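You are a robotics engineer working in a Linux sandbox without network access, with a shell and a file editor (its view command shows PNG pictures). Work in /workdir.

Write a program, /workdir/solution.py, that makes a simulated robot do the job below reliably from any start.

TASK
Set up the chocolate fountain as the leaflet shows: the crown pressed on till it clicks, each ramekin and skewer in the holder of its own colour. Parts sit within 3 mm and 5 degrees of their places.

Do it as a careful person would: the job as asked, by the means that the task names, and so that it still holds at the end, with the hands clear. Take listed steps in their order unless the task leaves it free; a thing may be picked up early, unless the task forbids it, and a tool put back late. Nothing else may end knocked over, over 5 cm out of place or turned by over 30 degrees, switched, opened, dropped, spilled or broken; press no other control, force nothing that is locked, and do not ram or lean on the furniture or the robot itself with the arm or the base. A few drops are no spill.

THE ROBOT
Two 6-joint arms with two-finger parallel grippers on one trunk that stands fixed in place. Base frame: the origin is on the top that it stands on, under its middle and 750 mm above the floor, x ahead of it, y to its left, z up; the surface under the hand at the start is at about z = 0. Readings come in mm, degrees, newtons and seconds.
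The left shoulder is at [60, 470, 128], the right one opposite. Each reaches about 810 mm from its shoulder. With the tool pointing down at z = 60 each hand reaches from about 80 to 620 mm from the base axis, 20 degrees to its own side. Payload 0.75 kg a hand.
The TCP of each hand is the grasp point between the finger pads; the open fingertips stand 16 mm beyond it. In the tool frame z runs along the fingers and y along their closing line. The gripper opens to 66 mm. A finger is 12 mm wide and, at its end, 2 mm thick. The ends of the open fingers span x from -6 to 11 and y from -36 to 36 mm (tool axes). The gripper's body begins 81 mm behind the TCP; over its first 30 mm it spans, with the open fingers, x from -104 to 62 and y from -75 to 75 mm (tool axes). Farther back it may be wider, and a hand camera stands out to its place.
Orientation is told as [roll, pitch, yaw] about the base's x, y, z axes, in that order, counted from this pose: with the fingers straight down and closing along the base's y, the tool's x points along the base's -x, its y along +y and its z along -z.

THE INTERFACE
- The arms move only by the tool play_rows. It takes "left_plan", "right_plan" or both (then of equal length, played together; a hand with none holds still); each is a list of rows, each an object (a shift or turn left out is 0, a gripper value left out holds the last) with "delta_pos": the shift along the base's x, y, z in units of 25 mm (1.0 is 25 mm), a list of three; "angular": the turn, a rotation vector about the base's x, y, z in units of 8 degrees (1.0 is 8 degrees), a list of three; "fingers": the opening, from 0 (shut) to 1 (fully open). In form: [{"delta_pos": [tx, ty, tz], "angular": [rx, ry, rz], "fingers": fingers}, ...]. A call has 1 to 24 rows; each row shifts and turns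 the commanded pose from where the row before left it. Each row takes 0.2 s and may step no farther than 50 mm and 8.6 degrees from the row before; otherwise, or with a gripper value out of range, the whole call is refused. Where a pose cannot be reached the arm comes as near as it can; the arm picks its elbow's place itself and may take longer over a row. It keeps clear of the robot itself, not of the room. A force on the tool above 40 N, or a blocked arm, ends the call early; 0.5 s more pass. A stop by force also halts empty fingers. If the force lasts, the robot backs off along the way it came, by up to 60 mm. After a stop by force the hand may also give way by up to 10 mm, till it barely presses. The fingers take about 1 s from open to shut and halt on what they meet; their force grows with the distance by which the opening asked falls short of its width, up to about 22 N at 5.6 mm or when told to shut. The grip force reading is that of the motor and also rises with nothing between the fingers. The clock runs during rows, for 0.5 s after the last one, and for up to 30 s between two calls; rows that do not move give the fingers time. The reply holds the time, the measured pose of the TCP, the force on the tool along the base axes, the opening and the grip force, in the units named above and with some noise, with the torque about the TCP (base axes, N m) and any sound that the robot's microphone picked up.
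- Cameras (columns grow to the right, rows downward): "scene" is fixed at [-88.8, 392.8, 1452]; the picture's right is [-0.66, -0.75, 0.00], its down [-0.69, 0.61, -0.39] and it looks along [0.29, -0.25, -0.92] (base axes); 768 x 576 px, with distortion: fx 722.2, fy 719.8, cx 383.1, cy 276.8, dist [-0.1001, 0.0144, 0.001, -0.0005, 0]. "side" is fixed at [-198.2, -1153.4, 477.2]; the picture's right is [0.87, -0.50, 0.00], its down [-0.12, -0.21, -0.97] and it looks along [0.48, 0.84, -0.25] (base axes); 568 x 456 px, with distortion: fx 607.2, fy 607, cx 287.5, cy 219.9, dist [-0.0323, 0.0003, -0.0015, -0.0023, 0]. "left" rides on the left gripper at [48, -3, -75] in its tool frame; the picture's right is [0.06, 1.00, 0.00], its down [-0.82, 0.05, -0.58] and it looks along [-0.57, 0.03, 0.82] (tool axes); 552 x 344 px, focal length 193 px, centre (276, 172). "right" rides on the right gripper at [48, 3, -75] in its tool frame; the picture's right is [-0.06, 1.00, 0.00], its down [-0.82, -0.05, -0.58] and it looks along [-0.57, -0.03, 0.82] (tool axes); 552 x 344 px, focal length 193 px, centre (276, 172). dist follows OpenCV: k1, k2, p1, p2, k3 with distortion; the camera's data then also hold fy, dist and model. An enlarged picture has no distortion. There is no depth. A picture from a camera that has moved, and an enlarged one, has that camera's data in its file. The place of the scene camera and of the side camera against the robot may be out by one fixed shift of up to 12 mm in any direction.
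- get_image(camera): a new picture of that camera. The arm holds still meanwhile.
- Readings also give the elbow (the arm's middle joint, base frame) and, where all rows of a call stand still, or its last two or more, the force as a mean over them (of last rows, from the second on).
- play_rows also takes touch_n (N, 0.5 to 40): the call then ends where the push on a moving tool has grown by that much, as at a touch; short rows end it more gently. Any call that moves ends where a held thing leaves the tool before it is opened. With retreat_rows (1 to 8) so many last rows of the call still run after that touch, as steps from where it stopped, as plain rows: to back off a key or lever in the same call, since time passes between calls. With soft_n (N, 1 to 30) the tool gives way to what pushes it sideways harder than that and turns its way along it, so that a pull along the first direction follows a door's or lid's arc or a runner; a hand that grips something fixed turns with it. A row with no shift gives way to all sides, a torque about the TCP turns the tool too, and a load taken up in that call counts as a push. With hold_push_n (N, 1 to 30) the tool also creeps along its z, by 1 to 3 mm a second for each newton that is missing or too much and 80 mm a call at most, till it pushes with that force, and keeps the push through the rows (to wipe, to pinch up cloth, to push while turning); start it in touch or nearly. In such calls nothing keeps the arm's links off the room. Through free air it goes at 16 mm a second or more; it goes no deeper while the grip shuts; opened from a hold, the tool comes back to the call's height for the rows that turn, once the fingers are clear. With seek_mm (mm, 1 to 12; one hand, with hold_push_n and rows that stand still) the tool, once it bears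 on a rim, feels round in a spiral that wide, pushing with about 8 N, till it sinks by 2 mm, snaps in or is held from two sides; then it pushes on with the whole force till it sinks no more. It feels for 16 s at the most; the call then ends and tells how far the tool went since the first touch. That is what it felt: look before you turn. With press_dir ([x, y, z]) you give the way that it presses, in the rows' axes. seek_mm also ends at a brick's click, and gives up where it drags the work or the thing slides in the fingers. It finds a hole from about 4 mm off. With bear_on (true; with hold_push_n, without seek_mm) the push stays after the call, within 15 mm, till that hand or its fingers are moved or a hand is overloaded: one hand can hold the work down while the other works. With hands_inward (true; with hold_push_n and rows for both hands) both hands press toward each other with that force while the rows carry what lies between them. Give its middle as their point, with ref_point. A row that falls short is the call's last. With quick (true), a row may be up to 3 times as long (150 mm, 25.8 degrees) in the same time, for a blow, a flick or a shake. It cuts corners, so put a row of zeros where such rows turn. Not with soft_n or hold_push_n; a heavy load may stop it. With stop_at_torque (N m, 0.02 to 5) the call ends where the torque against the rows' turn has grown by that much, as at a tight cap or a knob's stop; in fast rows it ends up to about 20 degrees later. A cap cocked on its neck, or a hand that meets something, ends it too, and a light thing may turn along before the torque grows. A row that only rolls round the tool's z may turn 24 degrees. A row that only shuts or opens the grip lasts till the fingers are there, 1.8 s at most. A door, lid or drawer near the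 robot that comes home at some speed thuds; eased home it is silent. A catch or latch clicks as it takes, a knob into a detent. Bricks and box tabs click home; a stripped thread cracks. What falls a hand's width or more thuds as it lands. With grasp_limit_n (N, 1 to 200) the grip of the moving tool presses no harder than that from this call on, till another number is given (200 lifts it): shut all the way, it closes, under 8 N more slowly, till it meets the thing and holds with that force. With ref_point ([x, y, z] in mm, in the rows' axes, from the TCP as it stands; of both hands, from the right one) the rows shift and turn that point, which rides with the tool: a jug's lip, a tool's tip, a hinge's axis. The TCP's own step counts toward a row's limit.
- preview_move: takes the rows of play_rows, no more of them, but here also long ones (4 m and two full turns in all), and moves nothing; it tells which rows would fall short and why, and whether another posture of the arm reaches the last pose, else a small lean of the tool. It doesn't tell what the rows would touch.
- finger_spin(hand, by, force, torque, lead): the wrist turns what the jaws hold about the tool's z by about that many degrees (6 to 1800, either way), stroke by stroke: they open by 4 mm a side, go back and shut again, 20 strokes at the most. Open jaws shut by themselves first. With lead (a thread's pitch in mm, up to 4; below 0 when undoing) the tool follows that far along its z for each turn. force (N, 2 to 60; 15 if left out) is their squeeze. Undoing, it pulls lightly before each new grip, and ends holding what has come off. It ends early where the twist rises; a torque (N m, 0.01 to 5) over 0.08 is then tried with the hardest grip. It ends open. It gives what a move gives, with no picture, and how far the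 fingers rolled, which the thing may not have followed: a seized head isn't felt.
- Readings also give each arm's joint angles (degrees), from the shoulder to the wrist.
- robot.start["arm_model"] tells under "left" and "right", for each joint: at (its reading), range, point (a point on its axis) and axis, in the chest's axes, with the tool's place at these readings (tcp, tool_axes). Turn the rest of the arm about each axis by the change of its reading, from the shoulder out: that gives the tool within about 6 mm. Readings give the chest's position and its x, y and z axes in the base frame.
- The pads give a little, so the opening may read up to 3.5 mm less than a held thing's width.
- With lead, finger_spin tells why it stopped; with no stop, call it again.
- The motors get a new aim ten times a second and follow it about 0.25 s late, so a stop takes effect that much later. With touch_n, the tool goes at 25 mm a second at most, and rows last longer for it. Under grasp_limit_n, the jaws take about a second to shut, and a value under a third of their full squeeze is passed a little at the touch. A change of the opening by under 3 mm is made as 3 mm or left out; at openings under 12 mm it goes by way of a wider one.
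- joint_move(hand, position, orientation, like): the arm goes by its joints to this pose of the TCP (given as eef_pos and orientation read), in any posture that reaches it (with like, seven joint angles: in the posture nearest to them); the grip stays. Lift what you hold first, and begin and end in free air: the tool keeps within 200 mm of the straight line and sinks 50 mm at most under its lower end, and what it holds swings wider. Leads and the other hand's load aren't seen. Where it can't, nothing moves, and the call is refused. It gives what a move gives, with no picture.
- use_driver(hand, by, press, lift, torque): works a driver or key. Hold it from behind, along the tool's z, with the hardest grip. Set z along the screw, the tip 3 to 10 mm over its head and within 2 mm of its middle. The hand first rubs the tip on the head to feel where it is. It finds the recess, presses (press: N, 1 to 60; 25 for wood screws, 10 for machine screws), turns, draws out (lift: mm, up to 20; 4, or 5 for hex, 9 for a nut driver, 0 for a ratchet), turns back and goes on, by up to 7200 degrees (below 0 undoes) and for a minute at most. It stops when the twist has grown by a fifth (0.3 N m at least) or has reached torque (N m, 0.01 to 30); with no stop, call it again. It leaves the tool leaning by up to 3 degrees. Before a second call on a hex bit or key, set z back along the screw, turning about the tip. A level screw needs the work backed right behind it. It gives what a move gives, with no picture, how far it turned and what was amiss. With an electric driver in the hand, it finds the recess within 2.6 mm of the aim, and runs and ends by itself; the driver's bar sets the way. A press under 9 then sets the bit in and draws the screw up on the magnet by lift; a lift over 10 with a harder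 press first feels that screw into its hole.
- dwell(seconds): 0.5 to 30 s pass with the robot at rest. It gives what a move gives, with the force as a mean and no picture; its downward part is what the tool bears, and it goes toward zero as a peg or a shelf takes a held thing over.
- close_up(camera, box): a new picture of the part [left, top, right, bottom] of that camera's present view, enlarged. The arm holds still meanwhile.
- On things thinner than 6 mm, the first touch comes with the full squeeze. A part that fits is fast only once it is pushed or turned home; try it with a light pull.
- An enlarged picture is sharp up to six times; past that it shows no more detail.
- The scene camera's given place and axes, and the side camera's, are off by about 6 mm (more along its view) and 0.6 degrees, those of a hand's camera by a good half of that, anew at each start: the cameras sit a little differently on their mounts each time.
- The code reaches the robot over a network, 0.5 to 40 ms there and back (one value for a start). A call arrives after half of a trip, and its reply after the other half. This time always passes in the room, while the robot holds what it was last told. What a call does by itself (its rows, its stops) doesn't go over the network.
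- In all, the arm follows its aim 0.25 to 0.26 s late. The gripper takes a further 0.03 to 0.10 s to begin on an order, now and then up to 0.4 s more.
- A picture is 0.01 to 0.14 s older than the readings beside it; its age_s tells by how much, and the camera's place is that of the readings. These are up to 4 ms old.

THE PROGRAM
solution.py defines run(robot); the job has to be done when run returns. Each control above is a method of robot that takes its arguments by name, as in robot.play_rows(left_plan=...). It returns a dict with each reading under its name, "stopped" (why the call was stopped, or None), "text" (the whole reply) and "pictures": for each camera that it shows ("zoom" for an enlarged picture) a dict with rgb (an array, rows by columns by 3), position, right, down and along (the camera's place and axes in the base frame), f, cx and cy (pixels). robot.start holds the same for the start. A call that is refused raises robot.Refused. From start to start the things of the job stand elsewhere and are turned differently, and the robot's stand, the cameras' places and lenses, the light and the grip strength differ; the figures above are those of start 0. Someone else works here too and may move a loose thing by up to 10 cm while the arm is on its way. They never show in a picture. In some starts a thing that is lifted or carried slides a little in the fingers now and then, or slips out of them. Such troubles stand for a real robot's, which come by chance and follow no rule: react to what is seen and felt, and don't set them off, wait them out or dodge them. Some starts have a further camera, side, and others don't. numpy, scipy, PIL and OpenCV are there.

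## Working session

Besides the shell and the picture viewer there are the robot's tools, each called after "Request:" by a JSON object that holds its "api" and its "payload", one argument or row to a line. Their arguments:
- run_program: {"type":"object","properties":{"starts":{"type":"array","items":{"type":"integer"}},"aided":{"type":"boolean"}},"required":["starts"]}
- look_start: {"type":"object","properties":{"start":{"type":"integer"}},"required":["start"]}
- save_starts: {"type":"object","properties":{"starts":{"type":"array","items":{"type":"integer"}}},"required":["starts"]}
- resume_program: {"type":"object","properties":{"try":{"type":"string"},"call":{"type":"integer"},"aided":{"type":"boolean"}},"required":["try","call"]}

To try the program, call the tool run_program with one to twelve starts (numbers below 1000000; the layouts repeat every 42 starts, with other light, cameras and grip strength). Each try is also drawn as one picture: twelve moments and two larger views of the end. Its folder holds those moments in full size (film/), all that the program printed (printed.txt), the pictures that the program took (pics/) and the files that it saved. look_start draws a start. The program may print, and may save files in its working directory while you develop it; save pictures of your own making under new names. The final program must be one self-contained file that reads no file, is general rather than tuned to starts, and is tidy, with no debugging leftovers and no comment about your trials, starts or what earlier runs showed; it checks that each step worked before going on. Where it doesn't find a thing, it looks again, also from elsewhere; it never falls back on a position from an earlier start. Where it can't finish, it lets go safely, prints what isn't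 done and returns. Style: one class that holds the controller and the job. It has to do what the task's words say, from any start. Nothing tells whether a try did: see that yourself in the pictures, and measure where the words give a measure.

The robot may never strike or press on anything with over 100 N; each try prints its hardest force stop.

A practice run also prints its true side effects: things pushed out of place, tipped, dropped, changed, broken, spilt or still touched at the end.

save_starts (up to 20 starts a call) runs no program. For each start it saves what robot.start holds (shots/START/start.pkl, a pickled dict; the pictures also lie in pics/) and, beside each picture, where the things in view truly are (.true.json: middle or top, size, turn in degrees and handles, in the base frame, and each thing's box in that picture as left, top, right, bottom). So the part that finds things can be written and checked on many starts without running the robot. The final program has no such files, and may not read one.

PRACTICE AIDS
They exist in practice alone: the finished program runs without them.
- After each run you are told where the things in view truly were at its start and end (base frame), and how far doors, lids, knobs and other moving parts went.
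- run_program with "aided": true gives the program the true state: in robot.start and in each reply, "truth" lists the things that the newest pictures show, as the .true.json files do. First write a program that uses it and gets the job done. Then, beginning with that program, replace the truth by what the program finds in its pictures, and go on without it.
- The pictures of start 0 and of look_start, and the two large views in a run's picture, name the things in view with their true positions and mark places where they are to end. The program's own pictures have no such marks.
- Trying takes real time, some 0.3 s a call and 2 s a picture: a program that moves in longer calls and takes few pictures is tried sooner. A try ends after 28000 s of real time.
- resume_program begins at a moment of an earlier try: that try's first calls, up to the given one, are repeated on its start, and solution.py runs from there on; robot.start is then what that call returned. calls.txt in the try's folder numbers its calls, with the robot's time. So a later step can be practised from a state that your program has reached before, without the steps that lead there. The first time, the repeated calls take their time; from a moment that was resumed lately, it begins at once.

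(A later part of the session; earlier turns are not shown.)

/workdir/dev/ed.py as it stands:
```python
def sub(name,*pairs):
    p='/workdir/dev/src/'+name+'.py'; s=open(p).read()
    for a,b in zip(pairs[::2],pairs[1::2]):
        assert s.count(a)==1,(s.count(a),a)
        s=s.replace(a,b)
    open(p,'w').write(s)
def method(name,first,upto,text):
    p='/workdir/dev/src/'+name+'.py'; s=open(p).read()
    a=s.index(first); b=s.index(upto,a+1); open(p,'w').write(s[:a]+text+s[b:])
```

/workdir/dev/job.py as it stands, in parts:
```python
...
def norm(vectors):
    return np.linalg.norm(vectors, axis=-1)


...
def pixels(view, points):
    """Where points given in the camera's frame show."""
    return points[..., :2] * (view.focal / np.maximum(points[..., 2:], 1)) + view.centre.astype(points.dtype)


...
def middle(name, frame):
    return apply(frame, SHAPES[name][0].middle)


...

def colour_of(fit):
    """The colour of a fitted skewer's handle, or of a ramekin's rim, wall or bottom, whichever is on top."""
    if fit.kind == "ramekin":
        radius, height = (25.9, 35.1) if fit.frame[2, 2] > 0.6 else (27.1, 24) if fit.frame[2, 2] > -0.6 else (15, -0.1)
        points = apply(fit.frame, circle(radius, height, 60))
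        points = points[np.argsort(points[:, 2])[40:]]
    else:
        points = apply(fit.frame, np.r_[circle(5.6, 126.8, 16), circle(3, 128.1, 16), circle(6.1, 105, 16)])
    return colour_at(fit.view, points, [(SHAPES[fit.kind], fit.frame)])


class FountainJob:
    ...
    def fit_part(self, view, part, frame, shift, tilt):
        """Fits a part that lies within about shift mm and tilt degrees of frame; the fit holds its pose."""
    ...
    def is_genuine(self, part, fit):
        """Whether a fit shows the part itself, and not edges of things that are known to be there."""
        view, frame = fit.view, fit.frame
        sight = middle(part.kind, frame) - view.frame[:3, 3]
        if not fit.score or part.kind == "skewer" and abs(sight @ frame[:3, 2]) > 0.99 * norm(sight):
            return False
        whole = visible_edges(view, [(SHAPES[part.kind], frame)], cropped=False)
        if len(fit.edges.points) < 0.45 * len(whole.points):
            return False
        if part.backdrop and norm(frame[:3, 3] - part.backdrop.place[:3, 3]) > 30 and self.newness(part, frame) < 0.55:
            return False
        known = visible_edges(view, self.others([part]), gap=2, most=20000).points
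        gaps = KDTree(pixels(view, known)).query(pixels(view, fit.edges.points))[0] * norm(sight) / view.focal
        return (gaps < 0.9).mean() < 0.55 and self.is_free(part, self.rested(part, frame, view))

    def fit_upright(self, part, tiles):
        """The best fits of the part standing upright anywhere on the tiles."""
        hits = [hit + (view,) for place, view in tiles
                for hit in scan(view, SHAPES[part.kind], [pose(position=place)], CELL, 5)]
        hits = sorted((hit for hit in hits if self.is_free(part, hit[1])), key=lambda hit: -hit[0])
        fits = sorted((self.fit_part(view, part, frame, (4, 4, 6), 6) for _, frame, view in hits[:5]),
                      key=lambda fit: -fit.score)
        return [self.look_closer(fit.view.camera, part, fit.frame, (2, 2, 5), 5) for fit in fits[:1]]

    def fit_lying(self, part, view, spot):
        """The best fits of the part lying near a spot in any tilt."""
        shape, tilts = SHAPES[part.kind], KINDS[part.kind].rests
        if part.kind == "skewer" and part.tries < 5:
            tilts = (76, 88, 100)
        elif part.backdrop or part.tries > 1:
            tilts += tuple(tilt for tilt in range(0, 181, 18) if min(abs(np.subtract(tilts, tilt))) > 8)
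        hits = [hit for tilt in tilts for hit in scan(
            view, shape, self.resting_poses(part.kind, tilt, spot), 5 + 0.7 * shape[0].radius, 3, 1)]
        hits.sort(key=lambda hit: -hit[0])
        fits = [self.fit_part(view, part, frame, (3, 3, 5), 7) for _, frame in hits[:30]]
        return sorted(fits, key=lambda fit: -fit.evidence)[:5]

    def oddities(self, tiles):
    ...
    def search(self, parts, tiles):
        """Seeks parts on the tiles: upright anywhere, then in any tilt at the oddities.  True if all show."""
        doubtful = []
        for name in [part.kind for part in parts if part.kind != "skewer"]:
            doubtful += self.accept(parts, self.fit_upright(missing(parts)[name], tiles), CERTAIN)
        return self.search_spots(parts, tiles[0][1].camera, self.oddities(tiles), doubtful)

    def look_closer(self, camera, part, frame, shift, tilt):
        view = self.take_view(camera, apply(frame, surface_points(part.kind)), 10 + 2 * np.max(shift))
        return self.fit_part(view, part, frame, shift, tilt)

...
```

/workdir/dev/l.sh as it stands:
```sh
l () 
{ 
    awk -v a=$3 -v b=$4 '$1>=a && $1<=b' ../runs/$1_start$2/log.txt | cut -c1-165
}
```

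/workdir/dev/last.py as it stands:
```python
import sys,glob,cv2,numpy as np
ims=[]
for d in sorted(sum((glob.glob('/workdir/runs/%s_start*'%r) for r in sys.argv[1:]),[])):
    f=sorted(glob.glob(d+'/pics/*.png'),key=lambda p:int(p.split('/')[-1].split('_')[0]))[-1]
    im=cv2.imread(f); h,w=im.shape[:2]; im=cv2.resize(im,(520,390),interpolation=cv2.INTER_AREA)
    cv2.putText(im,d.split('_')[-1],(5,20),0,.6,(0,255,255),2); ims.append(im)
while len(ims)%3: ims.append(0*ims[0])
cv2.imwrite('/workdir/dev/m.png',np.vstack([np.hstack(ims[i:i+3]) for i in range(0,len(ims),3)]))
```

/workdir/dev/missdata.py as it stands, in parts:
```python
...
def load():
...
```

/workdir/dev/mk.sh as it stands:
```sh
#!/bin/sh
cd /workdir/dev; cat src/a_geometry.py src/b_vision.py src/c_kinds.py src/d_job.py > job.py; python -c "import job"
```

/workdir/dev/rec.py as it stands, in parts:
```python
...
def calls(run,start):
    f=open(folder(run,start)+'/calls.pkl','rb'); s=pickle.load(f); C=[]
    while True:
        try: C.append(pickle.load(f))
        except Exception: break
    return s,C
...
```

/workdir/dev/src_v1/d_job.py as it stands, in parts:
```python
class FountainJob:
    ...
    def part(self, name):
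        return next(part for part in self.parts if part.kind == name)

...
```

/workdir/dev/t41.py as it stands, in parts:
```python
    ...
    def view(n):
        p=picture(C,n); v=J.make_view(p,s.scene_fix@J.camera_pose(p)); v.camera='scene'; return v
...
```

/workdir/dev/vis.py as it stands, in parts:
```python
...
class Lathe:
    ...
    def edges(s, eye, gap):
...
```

```bash
cd /workdir/dev; cat src/a_geometry.py | sed -n 130,277p; cat harness.py
```

```text
def solve(shoulder, tool, near=np.zeros(6)):
    """Joint angles for a tool pose, with the wrist posture nearest to near; NaN out of reach."""
    wrist = tool[..., :3, 3] - (LINKS[4, 2] + LINKS[5, 2]) * tool[..., :3, 2] - shoulder
    upper, fore = norm(LINKS[1]), LINKS[2, 2] + LINKS[3, 2]
    with np.errstate(invalid="ignore"):
        bend = np.arccos((norm(wrist) ** 2 - upper ** 2 - fore ** 2) / (2 * upper * fore))
    waist = np.arctan2(wrist[..., 1], wrist[..., 0])
    lean = (np.arctan2(norm(wrist[..., :2]), wrist[..., 2])
            - np.arctan2(fore * np.sin(bend), upper + fore * np.cos(bend)))
    rest = np.swapaxes(turn(2, waist) @ turn(1, lean + bend), -1, -2) @ tool[..., :3, :3]
    first, second = (np.stack([waist, lean - ELBOW_STRAIGHT, bend + ELBOW_STRAIGHT,
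                               np.arctan2(sign * rest[..., 1, 2], sign * rest[..., 0, 2]),
                               sign * np.arccos(np.clip(rest[..., 2, 2], -1, 1)),
                               np.arctan2(sign * rest[..., 2, 1], -sign * rest[..., 2, 0])], -1)
                     for sign in (1, -1))
    nearer = abs(first - near)[..., 3] <= abs(second - near)[..., 3]
    return np.where(nearer[..., None], first, second)


def lag(joints, way):
    """By how much each joint trails its command, from the arm's weight and the way it last turned."""
    _, (_, elbow, _, wrist) = chain(np.zeros(3), joints)
    outreach = (elbow + wrist) @ polar(1, joints[0] / DEG) / 600
    sag = np.array([0, -0.25 - 0.85 * outreach, -0.55, 0, -0.05, 0])
    friction = np.array([0.12, 0.24 + 0.48 * abs(outreach), 0.38, 0.12, 0.18, 0.12])
    return (sag + friction * way) * DEG


def span(first, second):
    """A length for the way between two postures."""
    ends = [chain(np.zeros(3), joints)[0][..., :3, 3] for joints in (first, second)]
    return np.maximum(norm(ends[1] - ends[0]), 250 * abs(second - first).max(-1))


def strain(joints):
    """How awkward a posture is; infinite where the arm can't take it."""
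    bend, wrist = joints[..., 2] - ELBOW_STRAIGHT, abs(joints[..., 4])
    margin = np.minimum(joints - LOWEST, HIGHEST - joints).min(-1)
    cost = (np.maximum(0, 45 - bend / DEG) / 22) ** 2 + (np.maximum(0, 30 - wrist / DEG) / 12) ** 2
    cost = cost + (joints[..., 3] / 1.3) ** 2 + (joints[..., 5] / 2.5) ** 2 + np.maximum(0, 15 - margin / DEG) / 10
    return np.where((margin > 5 * DEG) & (bend > 15 * DEG) & (wrist > 8 * DEG), cost, np.inf)


@lru_cache(None)
def finger_spheres(opening):
    spheres = []
    for z in (14.7, 9, 2, -6, -15, -25, -37, -50, -66):
        low, high, thick = (np.interp(-z, -FINGER[:, 0], FINGER[:, k]) for k in (1, 2, 3))
        radius = thick / 2
        spheres += [(x, side * (opening / 2 + radius), z, radius) for side in (-1, 1)
                    for x in np.linspace(low + radius, high - radius, 3)]
    return np.array(spheres)


# ---------------------------------------------------------------- the parts

# Profiles: radius, height, how well that circle shows, how well the next wall's outline shows.
PROFILES = {
    "plate": [(0, 0, 0, 0), (137.2, 0, 1, 1), (137.2, 11, .5, 0), (136, 12, 0, 0), (62.8, 12, .5, .7),
              (57, 66.3, .7, .7), (57, 72, 1, 0), (48.3, 72, 1, 0), (45.5, 69, 0, 0), (45.5, 66, .7, 0),
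              (2.9, 66, 0, 1), (2.9, 82, 0, 0), (1.8, 84, 0, 0), (0, 84, 0, 0)],
    "ring": [(27, 12, .5, .5), (27, 18, 1, 0), (25.5, 18, .3, 0), (22.5, 15.5, .5, 0), (22.5, 12, 1, 0)],
    "tube": [(7.8, 12, 1, 1), (7.8, 42, 1, 0), (5.4, 42, .7, 0), (2.4, 39, 1, 0), (2.4, 12, 0, 0)],
    "socket": [(0, 0, 0, 0), (7.8, 0, .7, .7), (7.8, 26, 1, 0), (5.4, 26, 1, 0), (2.4, 23, 0, 0),
               (2.4, 1, 0, 0), (0, 1, 0, 0)],
    "stand": [(0, -12, 0, 0), (42, -12, 0, 0), (42, 0, 0, 0), (0, 0, 0, 0)],
    "plinth": [(0, -12, 0, 0), (28, -12, 0, 0), (28, 0, 0, 0), (0, 0, 0, 0)],
    "ramekin": [(0, 0, 0, 0), (22, 0, .7, .7), (22, 7.6, 0, .5), (27, 12.6, 0, .7), (27, 35, 1, 0),
                (24.8, 35, 1, 0), (24.8, 28, 0, 0), (19, 28, 0, 0), (16, 42, 0, 0), (0, 43, 0, 0)],
    "basin": [(4.4, 0, 0, 0), (44.5, 0, .5, .5), (44.5, 11, 0, .5), (76, 25, .5, .5), (76, 40, 1, 0),
              (74, 40, 1, 0), (74, 26.5, .5, 0), (42, 10, .7, 0), (42, 3.7, .7, 0), (29, 3.7, .7, .5),
              (29, 16, 1, 0), (27.1, 16, 1, 0), (24.6, 13.4, 1, 0), (24.6, 3.7, 1, 0), (4.4, 3.7, 1, 0),
              (4.4, 0, 0, 0)],
    "auger": [(0, 0, 0, 0), (10.3, 0, .7, .7), (10.3, 16, .7, 0), (9.3, 16.2, 0, 0), (9.3, 120, 0, 0),
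              (4.4, 121, 0, 0), (4.4, 126, 0, 1), (4.4, 142, 1, 0), (0, 142, 0, 0)],
    "tower": [(12, 0, 0, 0), (24, 0, .5, .5), (24, 53, 1, 0), (23, 54, .7, 0), (21, 54, .7, .5),
              (21, 81, 1, 0), (20, 82, .7, 0), (18, 82, .7, .5), (18, 106, 1, 0), (17, 107, .7, 0),
              (15, 107, .7, .5), (15, 129, 1, 0), (14, 130, .7, 0), (12, 130, 1, 0), (12, 0, 0, 0)],
    "large tier": [(21.4, 16, 0, 0), (40, 14, 0, 0), (50, 8, 0, 0), (55, 0, 0, 0), (57, 0, .8, .8),
                   (55.6, 5.3, 0, .8), (50.9, 11.2, 0, .8), (40.9, 16.7, 0, .8), (24.6, 19, .8, .8),
                   (24.6, 29, 1, 0), (21.4, 29, 1, 0), (21.4, 16, .8, 0)],
    "medium tier": [(18.4, 13, 0, 0), (32, 11, 0, 0), (39, 6.5, 0, 0), (43, 0, 0, 0), (45, 0, .8, .8),
                    (43.8, 4.6, 0, .8), (40.1, 9.7, 0, .8), (33.5, 13.9, 0, .8), (21.6, 16, .8, .8),
                    (21.6, 26, 1, 0), (18.4, 26, 1, 0), (18.4, 13, .8, 0)],
    "small tier": [(15.4, 11, 0, 0), (25, 9, 0, 0), (29, 5.5, 0, 0), (32, 0, 0, 0), (34, 0, .8, .8),
                   (33.5, 3.4, 0, .8), (31.1, 8, 0, .8), (26.6, 12.1, 0, .8), (18.6, 14, .8, .8),
                   (18.6, 24, 1, 0), (15.4, 24, 1, 0), (15.4, 11, .8, 0)],
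    "crown": [(15.2, 9.4, 0, 0), (15.2, 0, 1, 0), (18.3, 0, .8, .7), (18.3, 11.5, .7, .7), (25.3, 17, .7, .7),
              (25.3, 27, 1, 0), (22.7, 27, 1, 0), (22.7, 18.6, .7, 0), (15.6, 12.4, .7, 0),
              (11.3, 12.4, 1, 0), (11.3, 9.4, .7, 0), (15.2, 9.4, 0, 0)],
    "skewer": [(0, 0, 0, 1), (1.9, 3.2, 0, 1), (1.9, 78.8, 0, 1), (6, 81.3, .7, 1), (6, 126, 0, 1),
               (5.2, 127.6, 0, 1), (3.5, 128, 0, 0), (0, 128, 0, 0)],
}
FLIGHT = Record(radius=10.5, low=19.0, high=123.0, pitch=17.33, thickness=1.5)
RINGS = [polar(105, degrees) for degrees in (136, 180, 224)]
TUBES = [polar(120, degrees) for degrees in (86, 65, 44, -44, -65, -86)]
SOCKET_PITCH = 39
SOCKETS = [np.array([0, SOCKET_PITCH * (2.5 - k), 0]) for k in range(6)]


def solid(name, at=(0, 0, 0)):
    profile = np.array(PROFILES[name], float)
    middle = np.array([0, 0, (profile[:, 1].min() + profile[:, 1].max()) / 2])
    radius = np.hypot(profile[:, 0], profile[:, 1] - middle[2]).max()
    return Record(name=name, profile=profile, at=np.array(at, float), middle=middle, radius=radius)


SHAPES = {name: [solid(name)] for name in PROFILES}
SHAPES["base"] = [solid("plate")] + [solid("ring", at) for at in RINGS] + [solid("tube", at) for at in TUBES]
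SHAPES["rack"] = [solid(name, at) for at in SOCKETS for name in ("socket", "plinth")]
SHAPES["full rack"] = [solid(name, at) for at in SOCKETS for name in ("socket", "skewer")]


@lru_cache(None)
def distance_field(name):
    """Distance from the solid over radius and height: half-millimetre cells from z = -60 on."""
    cells = np.rint((np.array(PROFILES[name])[:, :2] + (0, 60)) * 2).astype(np.int32)
    free = np.ones(cells.max(0)[::-1] + 120, np.uint8)
    cv2.fillPoly(free, [cells], 0)
    return cv2.distanceTransform(free, cv2.DIST_L2, cv2.DIST_MASK_PRECISE) / 2


def distance_from(shape, frame, points):
    """Distance of each point from the shape, or 60 where it is farther off."""
    out = np.full(len(points), 60.0)
    for item in shape:
        offset = points - apply(frame, item.at + item.middle)
        near = np.flatnonzero(np.einsum("ij,ij->i", offset, offset) < (item.radius + 50) ** 2)
        local = offset[near] @ frame[:3, :3] + item.middle
        field = distance_field(item.name)
        row = np.clip(local[:, 2] * 2 + 120.5, 0, field.shape[0] - 1).astype(int)
        column = np.minimum(norm(local[:, :2]) * 2 + 0.5, field.shape[1] - 1).astype(int)
        out[near] = np.minimum(out[near], field[row, column])
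    return out


@lru_cache(None)
def surface_points(name):
    profile = np.array(PROFILES[name], float)[:, :2]
    along = np.r_[0, np.cumsum(norm(np.diff(profile, axis=0)))]
    corners = (np.array(PROFILES[name])[:, 3] > 0) | (profile[:, 1] == profile[:, 1].max())
    stations = np.unique(np.r_[along[corners], np.arange(0, along[-1], 18)])
    rings = [(np.interp(s, along, profile[:, 0]), np.interp(s, along, profile[:, 1])) for s in stations]
    return np.concatenate([circle(r, z, int(np.clip(r / 2.5, 4, 16))) for r, z in rings])


"""Development wrapper: records calls, logs steps and draws every fit."""
import sys,os,time,pickle,traceback,copy
import numpy as np, cv2
cv2.setNumThreads(1)
import job as J, dbg
LOG=None; N=[0]; T0=time.time(); REC=[]
def log(*a): print('%4d'%N[0],*a,file=LOG,flush=True)
class Tap:
    def __init__(s,robot): s.robot=robot; s.start=robot.start; s.Refused=robot.Refused
    def __getattr__(s,name):
        def call(**kw):
            r=getattr(s.robot,name)(**kw); N[0]+=1
            keep={k:v for k,v in r.items() if k!='pictures'}
            if r.get('pictures'): keep['pictures']={k:{**p,'rgb':cv2.imencode('.jpg',p['rgb'],[1,97,cv2.IMWRITE_JPEG_SAMPLING_FACTOR,cv2.IMWRITE_JPEG_SAMPLING_FACTOR_444])[1]} for k,p in r['pictures'].items()}
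            pickle.dump((name,kw,keep),s.f); s.f.flush()
            if r.get('stopped'): log('STOP',r['stopped'])
            for k in r:
                if 'out of reach' in k: log('STOP short',r[k])
            for line in r.get('text','').splitlines():
                if 'sound' in line.lower() or 'heard' in line.lower() or 'note' in line.lower(): log('HEARD',line[:200])
            return r
        return call
def tilt(F): return np.degrees(np.arccos(np.clip(F[2,2],-1,1)))
def fmt(F): return 'None' if F is None else '%s t%.1f'%(F[:3,3].round(1),tilt(F))
FITS=[]
def shot(view,bodies,others,label):
    im=dbg.overlay(view,bodies,others,size=400); cv2.putText(im,'%d %s'%(N[0],label),(4,16),0,.5,(0,255,255),1,cv2.LINE_AA)
    cv2.imwrite('fits/%04d_%d.jpg'%(N[0],len([f for f in FITS if f==N[0]])),im[...,::-1]); FITS.append(N[0])
def wrap(name,after=None,before=None):
    old=getattr(J.FountainJob,name)
    def new(s,*a,**k):
        b=before(s,*a,**k) if before else None
        r=old(s,*a,**k)
        if after: after(s,r,b,*a,**k)
        return r
    setattr(J.FountainJob,name,new)
LAST={}
oldloc=J.locate
def locate(view,bodies,centre,doubt,others=(),**k):
    f=oldloc(view,bodies,centre,doubt,others,**k); LAST.update(view=view,bodies=bodies,fit=f,others=others)
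    who=sys._getframe(1).f_code.co_name
    if who not in('fit_part','fit_rack','find_base','<listcomp>'):
        log('   locate',who,bodies[0][0][0].name,'score %.2f n %d'%(f.score,len(f.edges.points)),f.motion[:3].round(1),np.degrees(f.motion[3:6]).round(2),'sd',np.sqrt(np.diag(f.doubt))[:3] if f.score else '')
        shot(view,[(s,f.move@F) for s,F in bodies],others,'%s %.2f'%(who,f.score))
    return f
J.locate=locate
def a_fit(s,r,b,view,part,frame,shift,tl):
    who=sys._getframe(2).f_code.co_name; name=part.kind
    if who in('<listcomp>','search','<genexpr>','fit_lying','fit_upright','rate_rack'): return
    if who=='review' and r.score>.55: return
    if who=='look_closer': who=sys._getframe(3).f_code.co_name
    log('   fit',who,view.camera,name,'%.2f n%d'%(r.score,len(r.edges.points)),fmt(r.frame),'moved',(J.middle(name,r.frame)-J.middle(name,frame)).round(1),'%.1fdeg'%np.degrees(J.angle_between(r.frame[:3,2],frame[:3,2])))
    shot(view,[(J.SHAPES[name],r.frame)],s.others([part]),'%s %.2f'%(name,r.score))
wrap('fit_part',a_fit)
def state(s): return {k:v for k,v in s.__dict__.items() if k not in('robot','troubles')}
def dump(s,tag): pickle.dump(state(s),open('state_%s.pkl'%tag,'wb'))
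def a_cal(s,r,b):
    for a in s.arms.values(): log('CAL',a.side,np.degrees(a.offsets),a.home-J.SHOULDERS[a.side],a.mount[:3,3]-a.told_mount[:3,3],'%.4f'%a.lens)
    log('CAL base',fmt(s.base.frame),'%.0fs'%(time.time()-T0))
wrap('calibrate',a_cal)
def a_survey(s,r,b):
    log('SURVEY rack',fmt(s.rack),'%.0fs'%(time.time()-T0))
    for p in s.parts: log('  ',p.kind,None if p.frame is None else (J.middle(p.kind,p.frame).round(0),round(float(tilt(p.frame)))),p.colour if p.kind in('ramekin','skewer') else '',p.holder)
wrap('survey',a_survey)
def b_inst(s,part): log('INSTALL',part.kind,fmt(part.frame),'%.0fs'%(time.time()-T0)); dump(s,'%04d'%N[0])
wrap('install',None,b_inst)
oldcs=J.FountainJob.check_seated
def cs(s,part):
    off=J.inverse(s.seat(part))@part.frame if part.frame is not None else None; r=oldcs(s,part)
    if off is None or J.norm(off[:3,3])<40: log('DONE' if r else 'NOT SEATED',part.kind,fmt(off))
    return r
J.FountainJob.check_seated=cs
def pl(r): return (r.arm.side,r.lean,round(float(r.cost),1)) if r.cost<np.inf else None
def a_plan(s,r,b,part,*a,**k):
    if sys._getframe(2).f_code.co_name not in('plan_relay','plan_passing'): log('  plan',pl(r),'%.1fs'%(time.time()-b))
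wrap('plan',a_plan,lambda s,*a,**k: time.time())
wrap('plan_relay',lambda s,r,b,*a: log('  RELAY',pl(r),fmt(getattr(r,'spot',None)),'%.1fs'%(time.time()-b)),lambda s,*a,**k: time.time())
def a_settle(s,r,b,arm,goal,point,*a): log('  settle',N[0]-b,(J.apply(s.tool(arm),point)-J.apply(goal,point)).round(1))
wrap('settle',a_settle,lambda s,*a:N[0])
wrap('set_fingers',lambda s,r,b,arm,o: log('  grip',o,'->',r) if o==0 else 0)
def a_press(s,r,b,arm,height,aside=0,stir=0): log('  stir' if stir else '  push','to %.0f h %.1f'%(height,r),'off',(J.apply(s.tool(arm),arm.hold[:3,3])-s.seat(arm.part)[:3,3])[:2].round(1),'F',s.reading[arm.side+'_ft_force'])
wrap('press',a_press)
def attempt(s,step,*a):
    try: step(*a)
    except s.troubles as t:
        s.last_trouble=str(t); log('TROUBLE',repr(t),'<',' '.join(f.name for f in traceback.extract_tb(t.__traceback__) if f.name not in('new','attempt')))
        if not isinstance(t,RuntimeError): log(traceback.format_exc())
        dump(s,'%04dt'%N[0]); return False
    return True
J.FountainJob.attempt=attempt
wrap('lose',None,lambda s,p: log('LOST',p.kind,fmt(p.frame))) if 0 else None
oldlose=J.FountainJob.lose
J.FountainJob.lose=staticmethod(lambda p: (log('LOST',p.kind,fmt(p.frame)),oldlose(p))[1])
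wrap('find_again',lambda s,r,b,p: log('FOUND',p.kind,fmt(p.frame),p.holder))
wrap('travel',lambda s,r,b,arm,goal: log('  travel',arm.side,np.degrees(goal).round(),'err',(s.tool(arm)[:3,3]-J.chain(arm.shoulder,goal)[0][:3,3]).round(1)))
wrap('swing',lambda s,r,b,arm,goal: log('  swing',arm.side,np.degrees(goal).round(),np.degrees(s.joints(arm)).round()))
def strip(view,frame,e,text):
    F=J.inverse(view.frame)@frame; z=np.arange(90,-42,-.33); side=np.cross(F[:3,2],F[:3,3]); side/=J.norm(side)
    im=cv2.remap(view.rgb,J.pixels(view,J.apply(F,z[:,None]*J.UP)[:,None]+np.arange(-9,9.1,.3)[:,None]*side).astype(np.float32),None,cv2.INTER_LINEAR)[...,::-1].copy()
    k=int((93-e)/.33); im[k,:8]=im[k,-8:]=(0,255,0)
    cv2.putText(im,'%d'%N[0],(2,12),0,.4,(255,255,255)); cv2.putText(im,text,(2,30),0,.4,(255,255,255)); cv2.imwrite('fits/tip%04d.png'%N[0],im)
oldend=J.shaft_end
def shaft_end(view,frame):
    r=oldend(view,frame); log('  tip','%.1f %.2f'%r); strip(view,frame,r[0],'%.0f'%r[0]); return r
J.shaft_end=shaft_end
oldmiss=J.misses_mouth
def misses_mouth(view,frame,mouth):
    r=oldmiss(view,frame,mouth); grey=cv2.blur(J.strip_along(view,frame,mouth-np.arange(-8,20,.5),7).mean(2),(3,3))+2
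    around=np.minimum.reduce([grey[:-24,7:-7],grey[24:,7:-7],grey[12:-12,:-14],grey[12:-12,14:]])
    log('  mouth','%.2f %.2f'%((around/grey[12:-12,7:-7]).max(),J.shaft_shows(view,frame,mouth-np.arange(16,28,.5)).mean())); strip(view,frame,mouth,str(r)); return r
J.misses_mouth=misses_mouth
wrap('is_genuine',lambda s,r,b,p,f: 0 if r or f.score<.5 else log('  not genuine',p.kind,'%.2f'%f.score,fmt(f.frame),'new %.2f'%s.newness(p,f.frame) if p.backdrop else ''))
def a_note(s,r,b,p,f):
    if p.kind!='skewer' or s.holder_colours and p.last_seen is not None:
        log('  note',p.kind,'%.2f ev %.2f'%(f.score,f.evidence),fmt(p.frame),'slid',(p.frame[2,3]-f.frame[2,3]).round(),'new %.2f'%s.newness(p,f.frame) if p.backdrop else '')
        if tilt(f.frame)>5 or p.last_seen is not None: shot(f.view,[(J.SHAPES[p.kind],f.frame)],s.others([p]),'note %s %.2f'%(p.kind,f.score))
wrap('note',a_note)
wrap('oddities',lambda s,r,b,t: log('  odd',[o[:2].astype(int).tolist() for o in r]))
oldnov=J.FountainJob.novelties
def novelties(s,p):
    r=list(oldnov(s,p)); log('  new',[o.astype(int).tolist() for o in r]); dump(s,'%04dn'%N[0])
    cv2.imwrite('fits/%04d_9.jpg'%N[0],np.clip(s.last_glance.rgb[...,::-1]*.7+J.changes(p.backdrop.view,s.last_glance)[...,None]*(0,200,0),0,255).astype(np.uint8))
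    return r
J.FountainJob.novelties=novelties
wrap('rate_rack',lambda s,r,b,v,f: log('  rack %.2f'%r[0],fmt(r[1])))
wrap('plan_passing',lambda s,r,b,*a: log('  PASS',pl(r)))
def inject(rates,seed):
    """Practice only: lets each part go once, somewhere along its carry, to exercise the recovery."""
    rng=np.random.default_rng(seed); old=J.FountainJob.travel
    def travel(s,arm,goal):
        p=arm.part
        if p and not hasattr(p,'tested'):
            p.tested=True
            if rng.random()<rates.get(p.kind,rates.get('*',0)):
                arm.shoulder=arm.home; path=s.route(arm,s.joints(arm),goal); path=path[:max(1,int(np.ceil(len(path)*rng.random()**.7)))]
                if (np.sign(path[:,4])==np.sign(s.joints(arm)[4])).all():
                    s.follow(arm,path); log('DROP',p.kind,fmt(s.tool(arm)@arm.hold))
                    s.set_fingers(arm,min(66,arm.opening+8)); s.robot.dwell(seconds=1)
                    raise RuntimeError('let go for the test')
        return old(s,arm,goal)
    J.FountainJob.travel=travel
def run(robot,body=None):
    global LOG
    if os.path.exists('/workdir/dev/drops.txt'):
        start=int(''.join(c for c in os.getcwd().split('start')[-1] if c.isdigit()) or 0); rates=eval(open('/workdir/dev/drops.txt').read()).get(start)
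        if rates: inject(rates,start)
    LOG=open('log.txt','w'); os.makedirs('fits',exist_ok=True); tap=Tap(robot); tap.__dict__['f']=open('calls.pkl','wb'); pickle.dump(robot.start,tap.f)
    try:
        (body or J.run)(tap)
    except Exception: log(traceback.format_exc()); print(traceback.format_exc()[-400:])
    import resource; log('END %.0fs cpu %.0fs mem %dMB'%(time.time()-T0,time.process_time(),resource.getrusage(resource.RUSAGE_SELF).ru_maxrss/1024))
```

```bash
cd /workdir/dev; cat > /tmp/aug.py <<'E'
import sys; sys.path.insert(0,'/workdir/dev')
import glob,re,pickle,numpy as np
rows=[]
for d in sorted(glob.glob('/workdir/runs/0[23]*_start*')):
    try:
        s=pickle.load(open(d+'/calls.pkl','rb')); L=open(d+'/log.txt').read()
    except Exception: continue
    m=re.search(r'fit fit_upright scene auger ([\d.]+) n(\d+) \[([^\]]*)\] t([\d.]+)',L)
    if not m: continue
    p=np.array(m.group(3).split(),float); c=np.array(s['pictures']['scene']['position']); r=p+[0,0,70]-c
    rows.append((round(np.degrees(np.arctan2(np.hypot(*r[:2]),-r[2])),1),float(m.group(1)),float(m.group(4)),d.split('/')[-1],p.round(),c.round()))
rows.sort(key=lambda r:r[0])
for r in rows[:14]: print(r)
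print(len(rows)); 
rows.sort(key=lambda r:r[1])
for r in rows[:12]: print(r)
rows.sort(key=lambda r:-r[2])
print()
for r in rows[:6]: print(r)
E
python /tmp/aug.py; python last.py 033
```

```text
(np.float64(13.9), 0.62, 12.7, '033_start108', array([441., 442.,   4.]), array([ 354.,  179., 1190.]))
(np.float64(15.6), 0.77, 0.2, '021_start22', array([452., 442.,  20.]), array([ 463.,  144., 1161.]))
(np.float64(16.3), 0.72, 15.8, '033_start109', array([ 397., -365.,   28.]), array([ 442.,   49., 1519.]))
(np.float64(17.4), 0.77, 0.3, '023_start33', array([454., 442.,  15.]), array([ 330.,  117., 1197.]))
(np.float64(18.5), 0.76, 0.3, '026_start83', array([502., 396.,  14.]), array([ 394.,   45., 1181.]))
(np.float64(18.6), 0.76, 0.1, '023_start35', array([500., 398.,  17.]), array([ 306.,   83., 1188.]))
(np.float64(18.8), 0.72, 0.2, '020_start19', array([492., 444.,  20.]), array([ 546.,  104., 1102.]))
(np.float64(18.8), 0.72, 0.2, '021_start19', array([492., 444.,  20.]), array([ 546.,  104., 1102.]))
(np.float64(19.6), 0.79, 0.2, '021_start21', array([478., 410.,  15.]), array([ 264.,  101., 1144.]))
(np.float64(19.8), 0.76, 0.3, '024_start38', array([456., 441.,  18.]), array([ 356.,   49., 1208.]))
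(np.float64(20.9), 0.78, 0.2, '030_start91', array([491., 396.,  17.]), array([ 543.,  -19., 1186.]))
(np.float64(21.4), 0.76, 0.3, '033_start111', array([487., 390.,  15.]), array([ 215.,   50., 1195.]))
(np.float64(21.6), 0.74, 0.5, '024_start50', array([448., 446.,  19.]), array([ 372.,   30., 1156.]))
(np.float64(22.2), 0.78, 0.2, '031_start94', array([450., 443.,  12.]), array([-112.,  306., 1497.]))
76
(np.float64(13.9), 0.62, 12.7, '033_start108', array([441., 442.,   4.]), array([ 354.,  179., 1190.]))
(np.float64(26.9), 0.71, 0.2, '020_start16', array([453., 445.,  15.]), array([ -20.,  201., 1134.]))
(np.float64(16.3), 0.72, 15.8, '033_start109', array([ 397., -365.,   28.]), array([ 442.,   49., 1519.]))
(np.float64(18.8), 0.72, 0.2, '020_start19', array([492., 444.,  20.]), array([ 546.,  104., 1102.]))
(np.float64(18.8), 0.72, 0.2, '021_start19', array([492., 444.,  20.]), array([ 546.,  104., 1102.]))
(np.float64(28.0), 0.72, 0.1, '023_start31', array([491., 449.,  15.]), array([ 102.,   56., 1124.]))
(np.float64(30.8), 0.72, 0.1, '032_start105', array([477., 414.,  14.]), array([  12.,   28., 1098.]))
(np.float64(39.8), 0.72, 0.5, '020_start17', array([402., 451.,  11.]), array([  -9., -285., 1095.]))
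(np.float64(25.7), 0.73, 0.3, '030_start90', array([499., 396.,  13.]), array([  71.,  129., 1131.]))
(np.float64(30.0), 0.73, 0.2, '028_start87', array([501., 344.,  13.]), array([ -64.,   84., 1162.]))
(np.float64(32.8), 0.73, 1.0, '023_start34', array([407., 450.,  17.]), array([ -90.,    8., 1120.]))
(np.float64(39.8), 0.73, 0.4, '021_start17', array([402., 451.,  12.]), array([  -9., -285., 1095.]))

(np.float64(16.3), 0.72, 15.8, '033_start109', array([ 397., -365.,   28.]), array([ 442.,   49., 1519.]))
(np.float64(13.9), 0.62, 12.7, '033_start108', array([441., 442.,   4.]), array([ 354.,  179., 1190.]))
(np.float64(34.7), 0.74, 1.3, '027_start70', array([444., 450.,  13.]), array([-110.,  -16., 1128.]))
(np.float64(34.7), 0.75, 1.3, '028_start70', array([443., 449.,  13.]), array([-110.,  -16., 1128.]))
(np.float64(34.5), 0.76, 1.2, '020_start18', array([446., 450.,  14.]), array([-135.,   23., 1131.]))
(np.float64(34.7), 0.77, 1.2, '029_start70', array([444., 449.,  13.]), array([-110.,  -16., 1128.]))
```

```bash
cd /workdir/dev; cat > /tmp/e1.py <<'E'
import sys; sys.path.insert(0,'/workdir/dev')
from ed import *
sub('c_kinds','''def colour_of(fit):''','''def seen_end_on(fit):
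    """Whether the fitted part points at the camera.  Any round thing can pass for a long part that does."""
    sight = middle(fit.kind, fit.frame) - fit.view.frame[:3, 3]
    return abs(sight @ fit.frame[:3, 2]) > 0.99 * norm(sight)


def best_fits(fits, count):
    telling = [fit for fit in fits if fit.kind not in ("auger", "skewer") or not seen_end_on(fit)]
    return sorted(telling, key=lambda fit: -fit.evidence)[:count]


def colour_of(fit):''')
sub('d_job','''        sight = middle(part.kind, frame) - view.frame[:3, 3]
        if not fit.score or part.kind == "skewer" and abs(sight @ frame[:3, 2]) > 0.99 * norm(sight):
            return False
''','''        if not fit.score or part.kind == "skewer" and seen_end_on(fit):
            return False
''','''        gaps = KDTree(pixels(view, known)).query(pixels(view, fit.edges.points))[0] * norm(sight) / view.focal
''','''        scale = norm(middle(part.kind, frame) - view.frame[:3, 3]) / view.focal
        gaps = KDTree(pixels(view, known)).query(pixels(view, fit.edges.points))[0] * scale
''','''        fits = sorted((self.fit_part(view, part, frame, (4, 4, 6), 6) for _, frame, view in hits[:5]),
                      key=lambda fit: -fit.score)
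        return [self.look_closer(fit.view.camera, part, fit.frame, (2, 2, 5), 5) for fit in fits[:1]]
''','''        tilt = 2 if part.kind == "auger" else 5.5
        fits = [self.fit_part(view, part, frame, (4, 4, 6), tilt) for _, frame, view in hits[:5]]
        return [self.look_closer(fit.view.camera, part, fit.frame, (2, 2, 5), tilt) for fit in best_fits(fits, 1)]
''','''        fits = [self.fit_part(view, part, frame, (3, 3, 5), 7) for _, frame in hits[:30]]
        return sorted(fits, key=lambda fit: -fit.evidence)[:5]
''','''        return best_fits([self.fit_part(view, part, frame, (3, 3, 5), 7) for _, frame in hits[:30]], 5)
''')
E
python /tmp/e1.py && ./mk.sh; . ./l.sh; l 033 111 240 290 | cut -c1-170; grep -n -i 'auger' ../runs/033_start108/log.txt | head -8 | cut -c1-170
```

```text
 240   travel right [ 51.   1. 116. -43.  39.  70.] err [-7.3 -1.5 -4. ]
 241    fit look_at right tower 0.67 n319 [ 418.  -184.1   11.6] t1.1 moved [ 0.8 -0.5 -1. ] 1.2deg
 250   settle 6 [-0.2 -3.   0.1]
 251   grip 0 -> 41.0
 253    fit look_in_hand right tower 0.69 n223 [ 415.4 -192.4   38.2] t1.8 moved [-1.  -2.9  1. ] 0.5deg
 254   travel right [55. 24. 48.  3. 69. -5.] err [13.5 -1.2 -3. ]
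 255    fit look_in_hand right tower 0.70 n217 [402.5  12.5 243.1] t1.1 moved [-0.   0.  -0.1] 0.2deg
 255    locate align plate score 0.00 n 0 [0. 0. 0.] [0. 0. 0.] sd 
 256    locate review_base plate score 0.89 n 361 [-0.2  0.1  0. ] [ 0.   -0.   -0.14] sd [0.09 0.09 0.1 ]
 258   push to 148 h 154.6 off [5.2 0.9] F [14.4, 20.3, 9.5]
 259   stir to 148 h 155.6 off [ 5.8 -0.7] F [13.7, 19.0, 9.4]
 259 TROUBLE RuntimeError('the tower jams') < install place pass_gate descend
 260   grip 0 -> 40.8
 261 INSTALL tower [394.3  14.5 237.5] t1.0 487s
 262    fit look_in_hand right tower 0.71 n219 [397.9  16.3 275.9] t1.8 moved [-0.2 -0.1 -0.1] 0.1deg
 263   travel right [ 63.  30.  37. -21.  79.  30.] err [2.5 0.7 4.1]
 264    fit look_in_hand right tower 0.75 n219 [390.9  15.2 250.1] t0.6 moved [-0.1  0.   0. ] 0.1deg
 264    locate align plate score 0.00 n 0 [0. 0. 0.] [0. 0. 0.] sd 
 265    locate review_base plate score 0.89 n 330 [-0.2  0.1  0. ] [ 0.   -0.   -0.11] sd [0.1  0.09 0.1 ]
 267   push to 150 h 168.5 off [1.3 0.4] F [11.7, 22.2, 10.8]
 268   stir to 150 h 165.5 off [2.4 0.1] F [8.7, 18.5, 6.8]
 268 TROUBLE RuntimeError('the tower jams') < install place pass_gate descend
 269   grip 0 -> 40.8
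 270   travel right [ 82.  33.  73.   7.  34. -12.] err [ 6.4  1.1 18.4]
 271    fit look_in_hand right tower 0.74 n221 [136.7 158.3  48.6] t2.0 moved [ 0.  -0.1  0.1] 0.2deg
 273   push to 11 h 15.6 off [4.  0.3] F [-0.6, 0.1, 2.0]
 274   push to 4 h 9.8 off [4.1 0.6] F [1.2, 2.6, 4.0]
 275   push to -3 h 4.7 off [3.7 1.1] F [0.2, 2.2, 3.9]
 279    fit look_at right tower 0.76 n301 [135.8 155.6   0.5] t0.8 moved [ 1.   1.5 -3.9] 1.7deg
 281   travel right [-50. -15.  85.   0. 100.   0.] err [-1.   5.6  3.5]
 282    locate review_base plate score 0.87 n 581 [-0.1  0.   0. ] [-0.    0.   -0.03] sd [0.07 0.07 0.1 ]
 285 INSTALL tower [135.8 155.6   0.5] t0.8 535s
 287   plan ('left', 35, 1.1) 0.4s
 289   travel left [-91. -24. 141.  34.  37. -58.] err [-2.1 -0.5  0.6]
 290    fit look_at left tower 0.66 n334 [135.3 154.1  -0.1] t0.6 moved [-0.1 -3.  -0.5] 1.3deg
57:  66    fit fit_upright scene auger 0.62 n292 [440.8 441.7   3.8] t12.7 moved [ 0.4  0.9 -4.7] 0.1deg
67:  72   note auger 0.75 ev 0.75 [438.4 432.9  24. ] t0.2 slid 8.0 
73:  72    auger (array([438., 433.,  95.]), 0)  None
169: 180 INSTALL auger [438.4 432.9  24. ] t0.2 335s
173: 186    fit look_at left auger 0.76 n208 [439.2 433.1  25.1] t0.5 moved [ 0.2 -0.2  1.1] 0.6deg
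176: 193    fit look_in_hand left auger 0.74 n187 [438.6 433.1  59.3] t0.6 moved [1.9 0.1 1.2] 1.1deg
178: 195    fit look_in_hand left auger 0.52 n190 [338.3  59.2 117.4] t0.2 moved [ 0.1 -0.  -0.3] 0.1deg
181: 198    fit look_in_hand left auger 0.52 n191 [341.2  61.  102. ] t0.1 moved [ 0.1 -0.2 -0.2] 0.1deg
```

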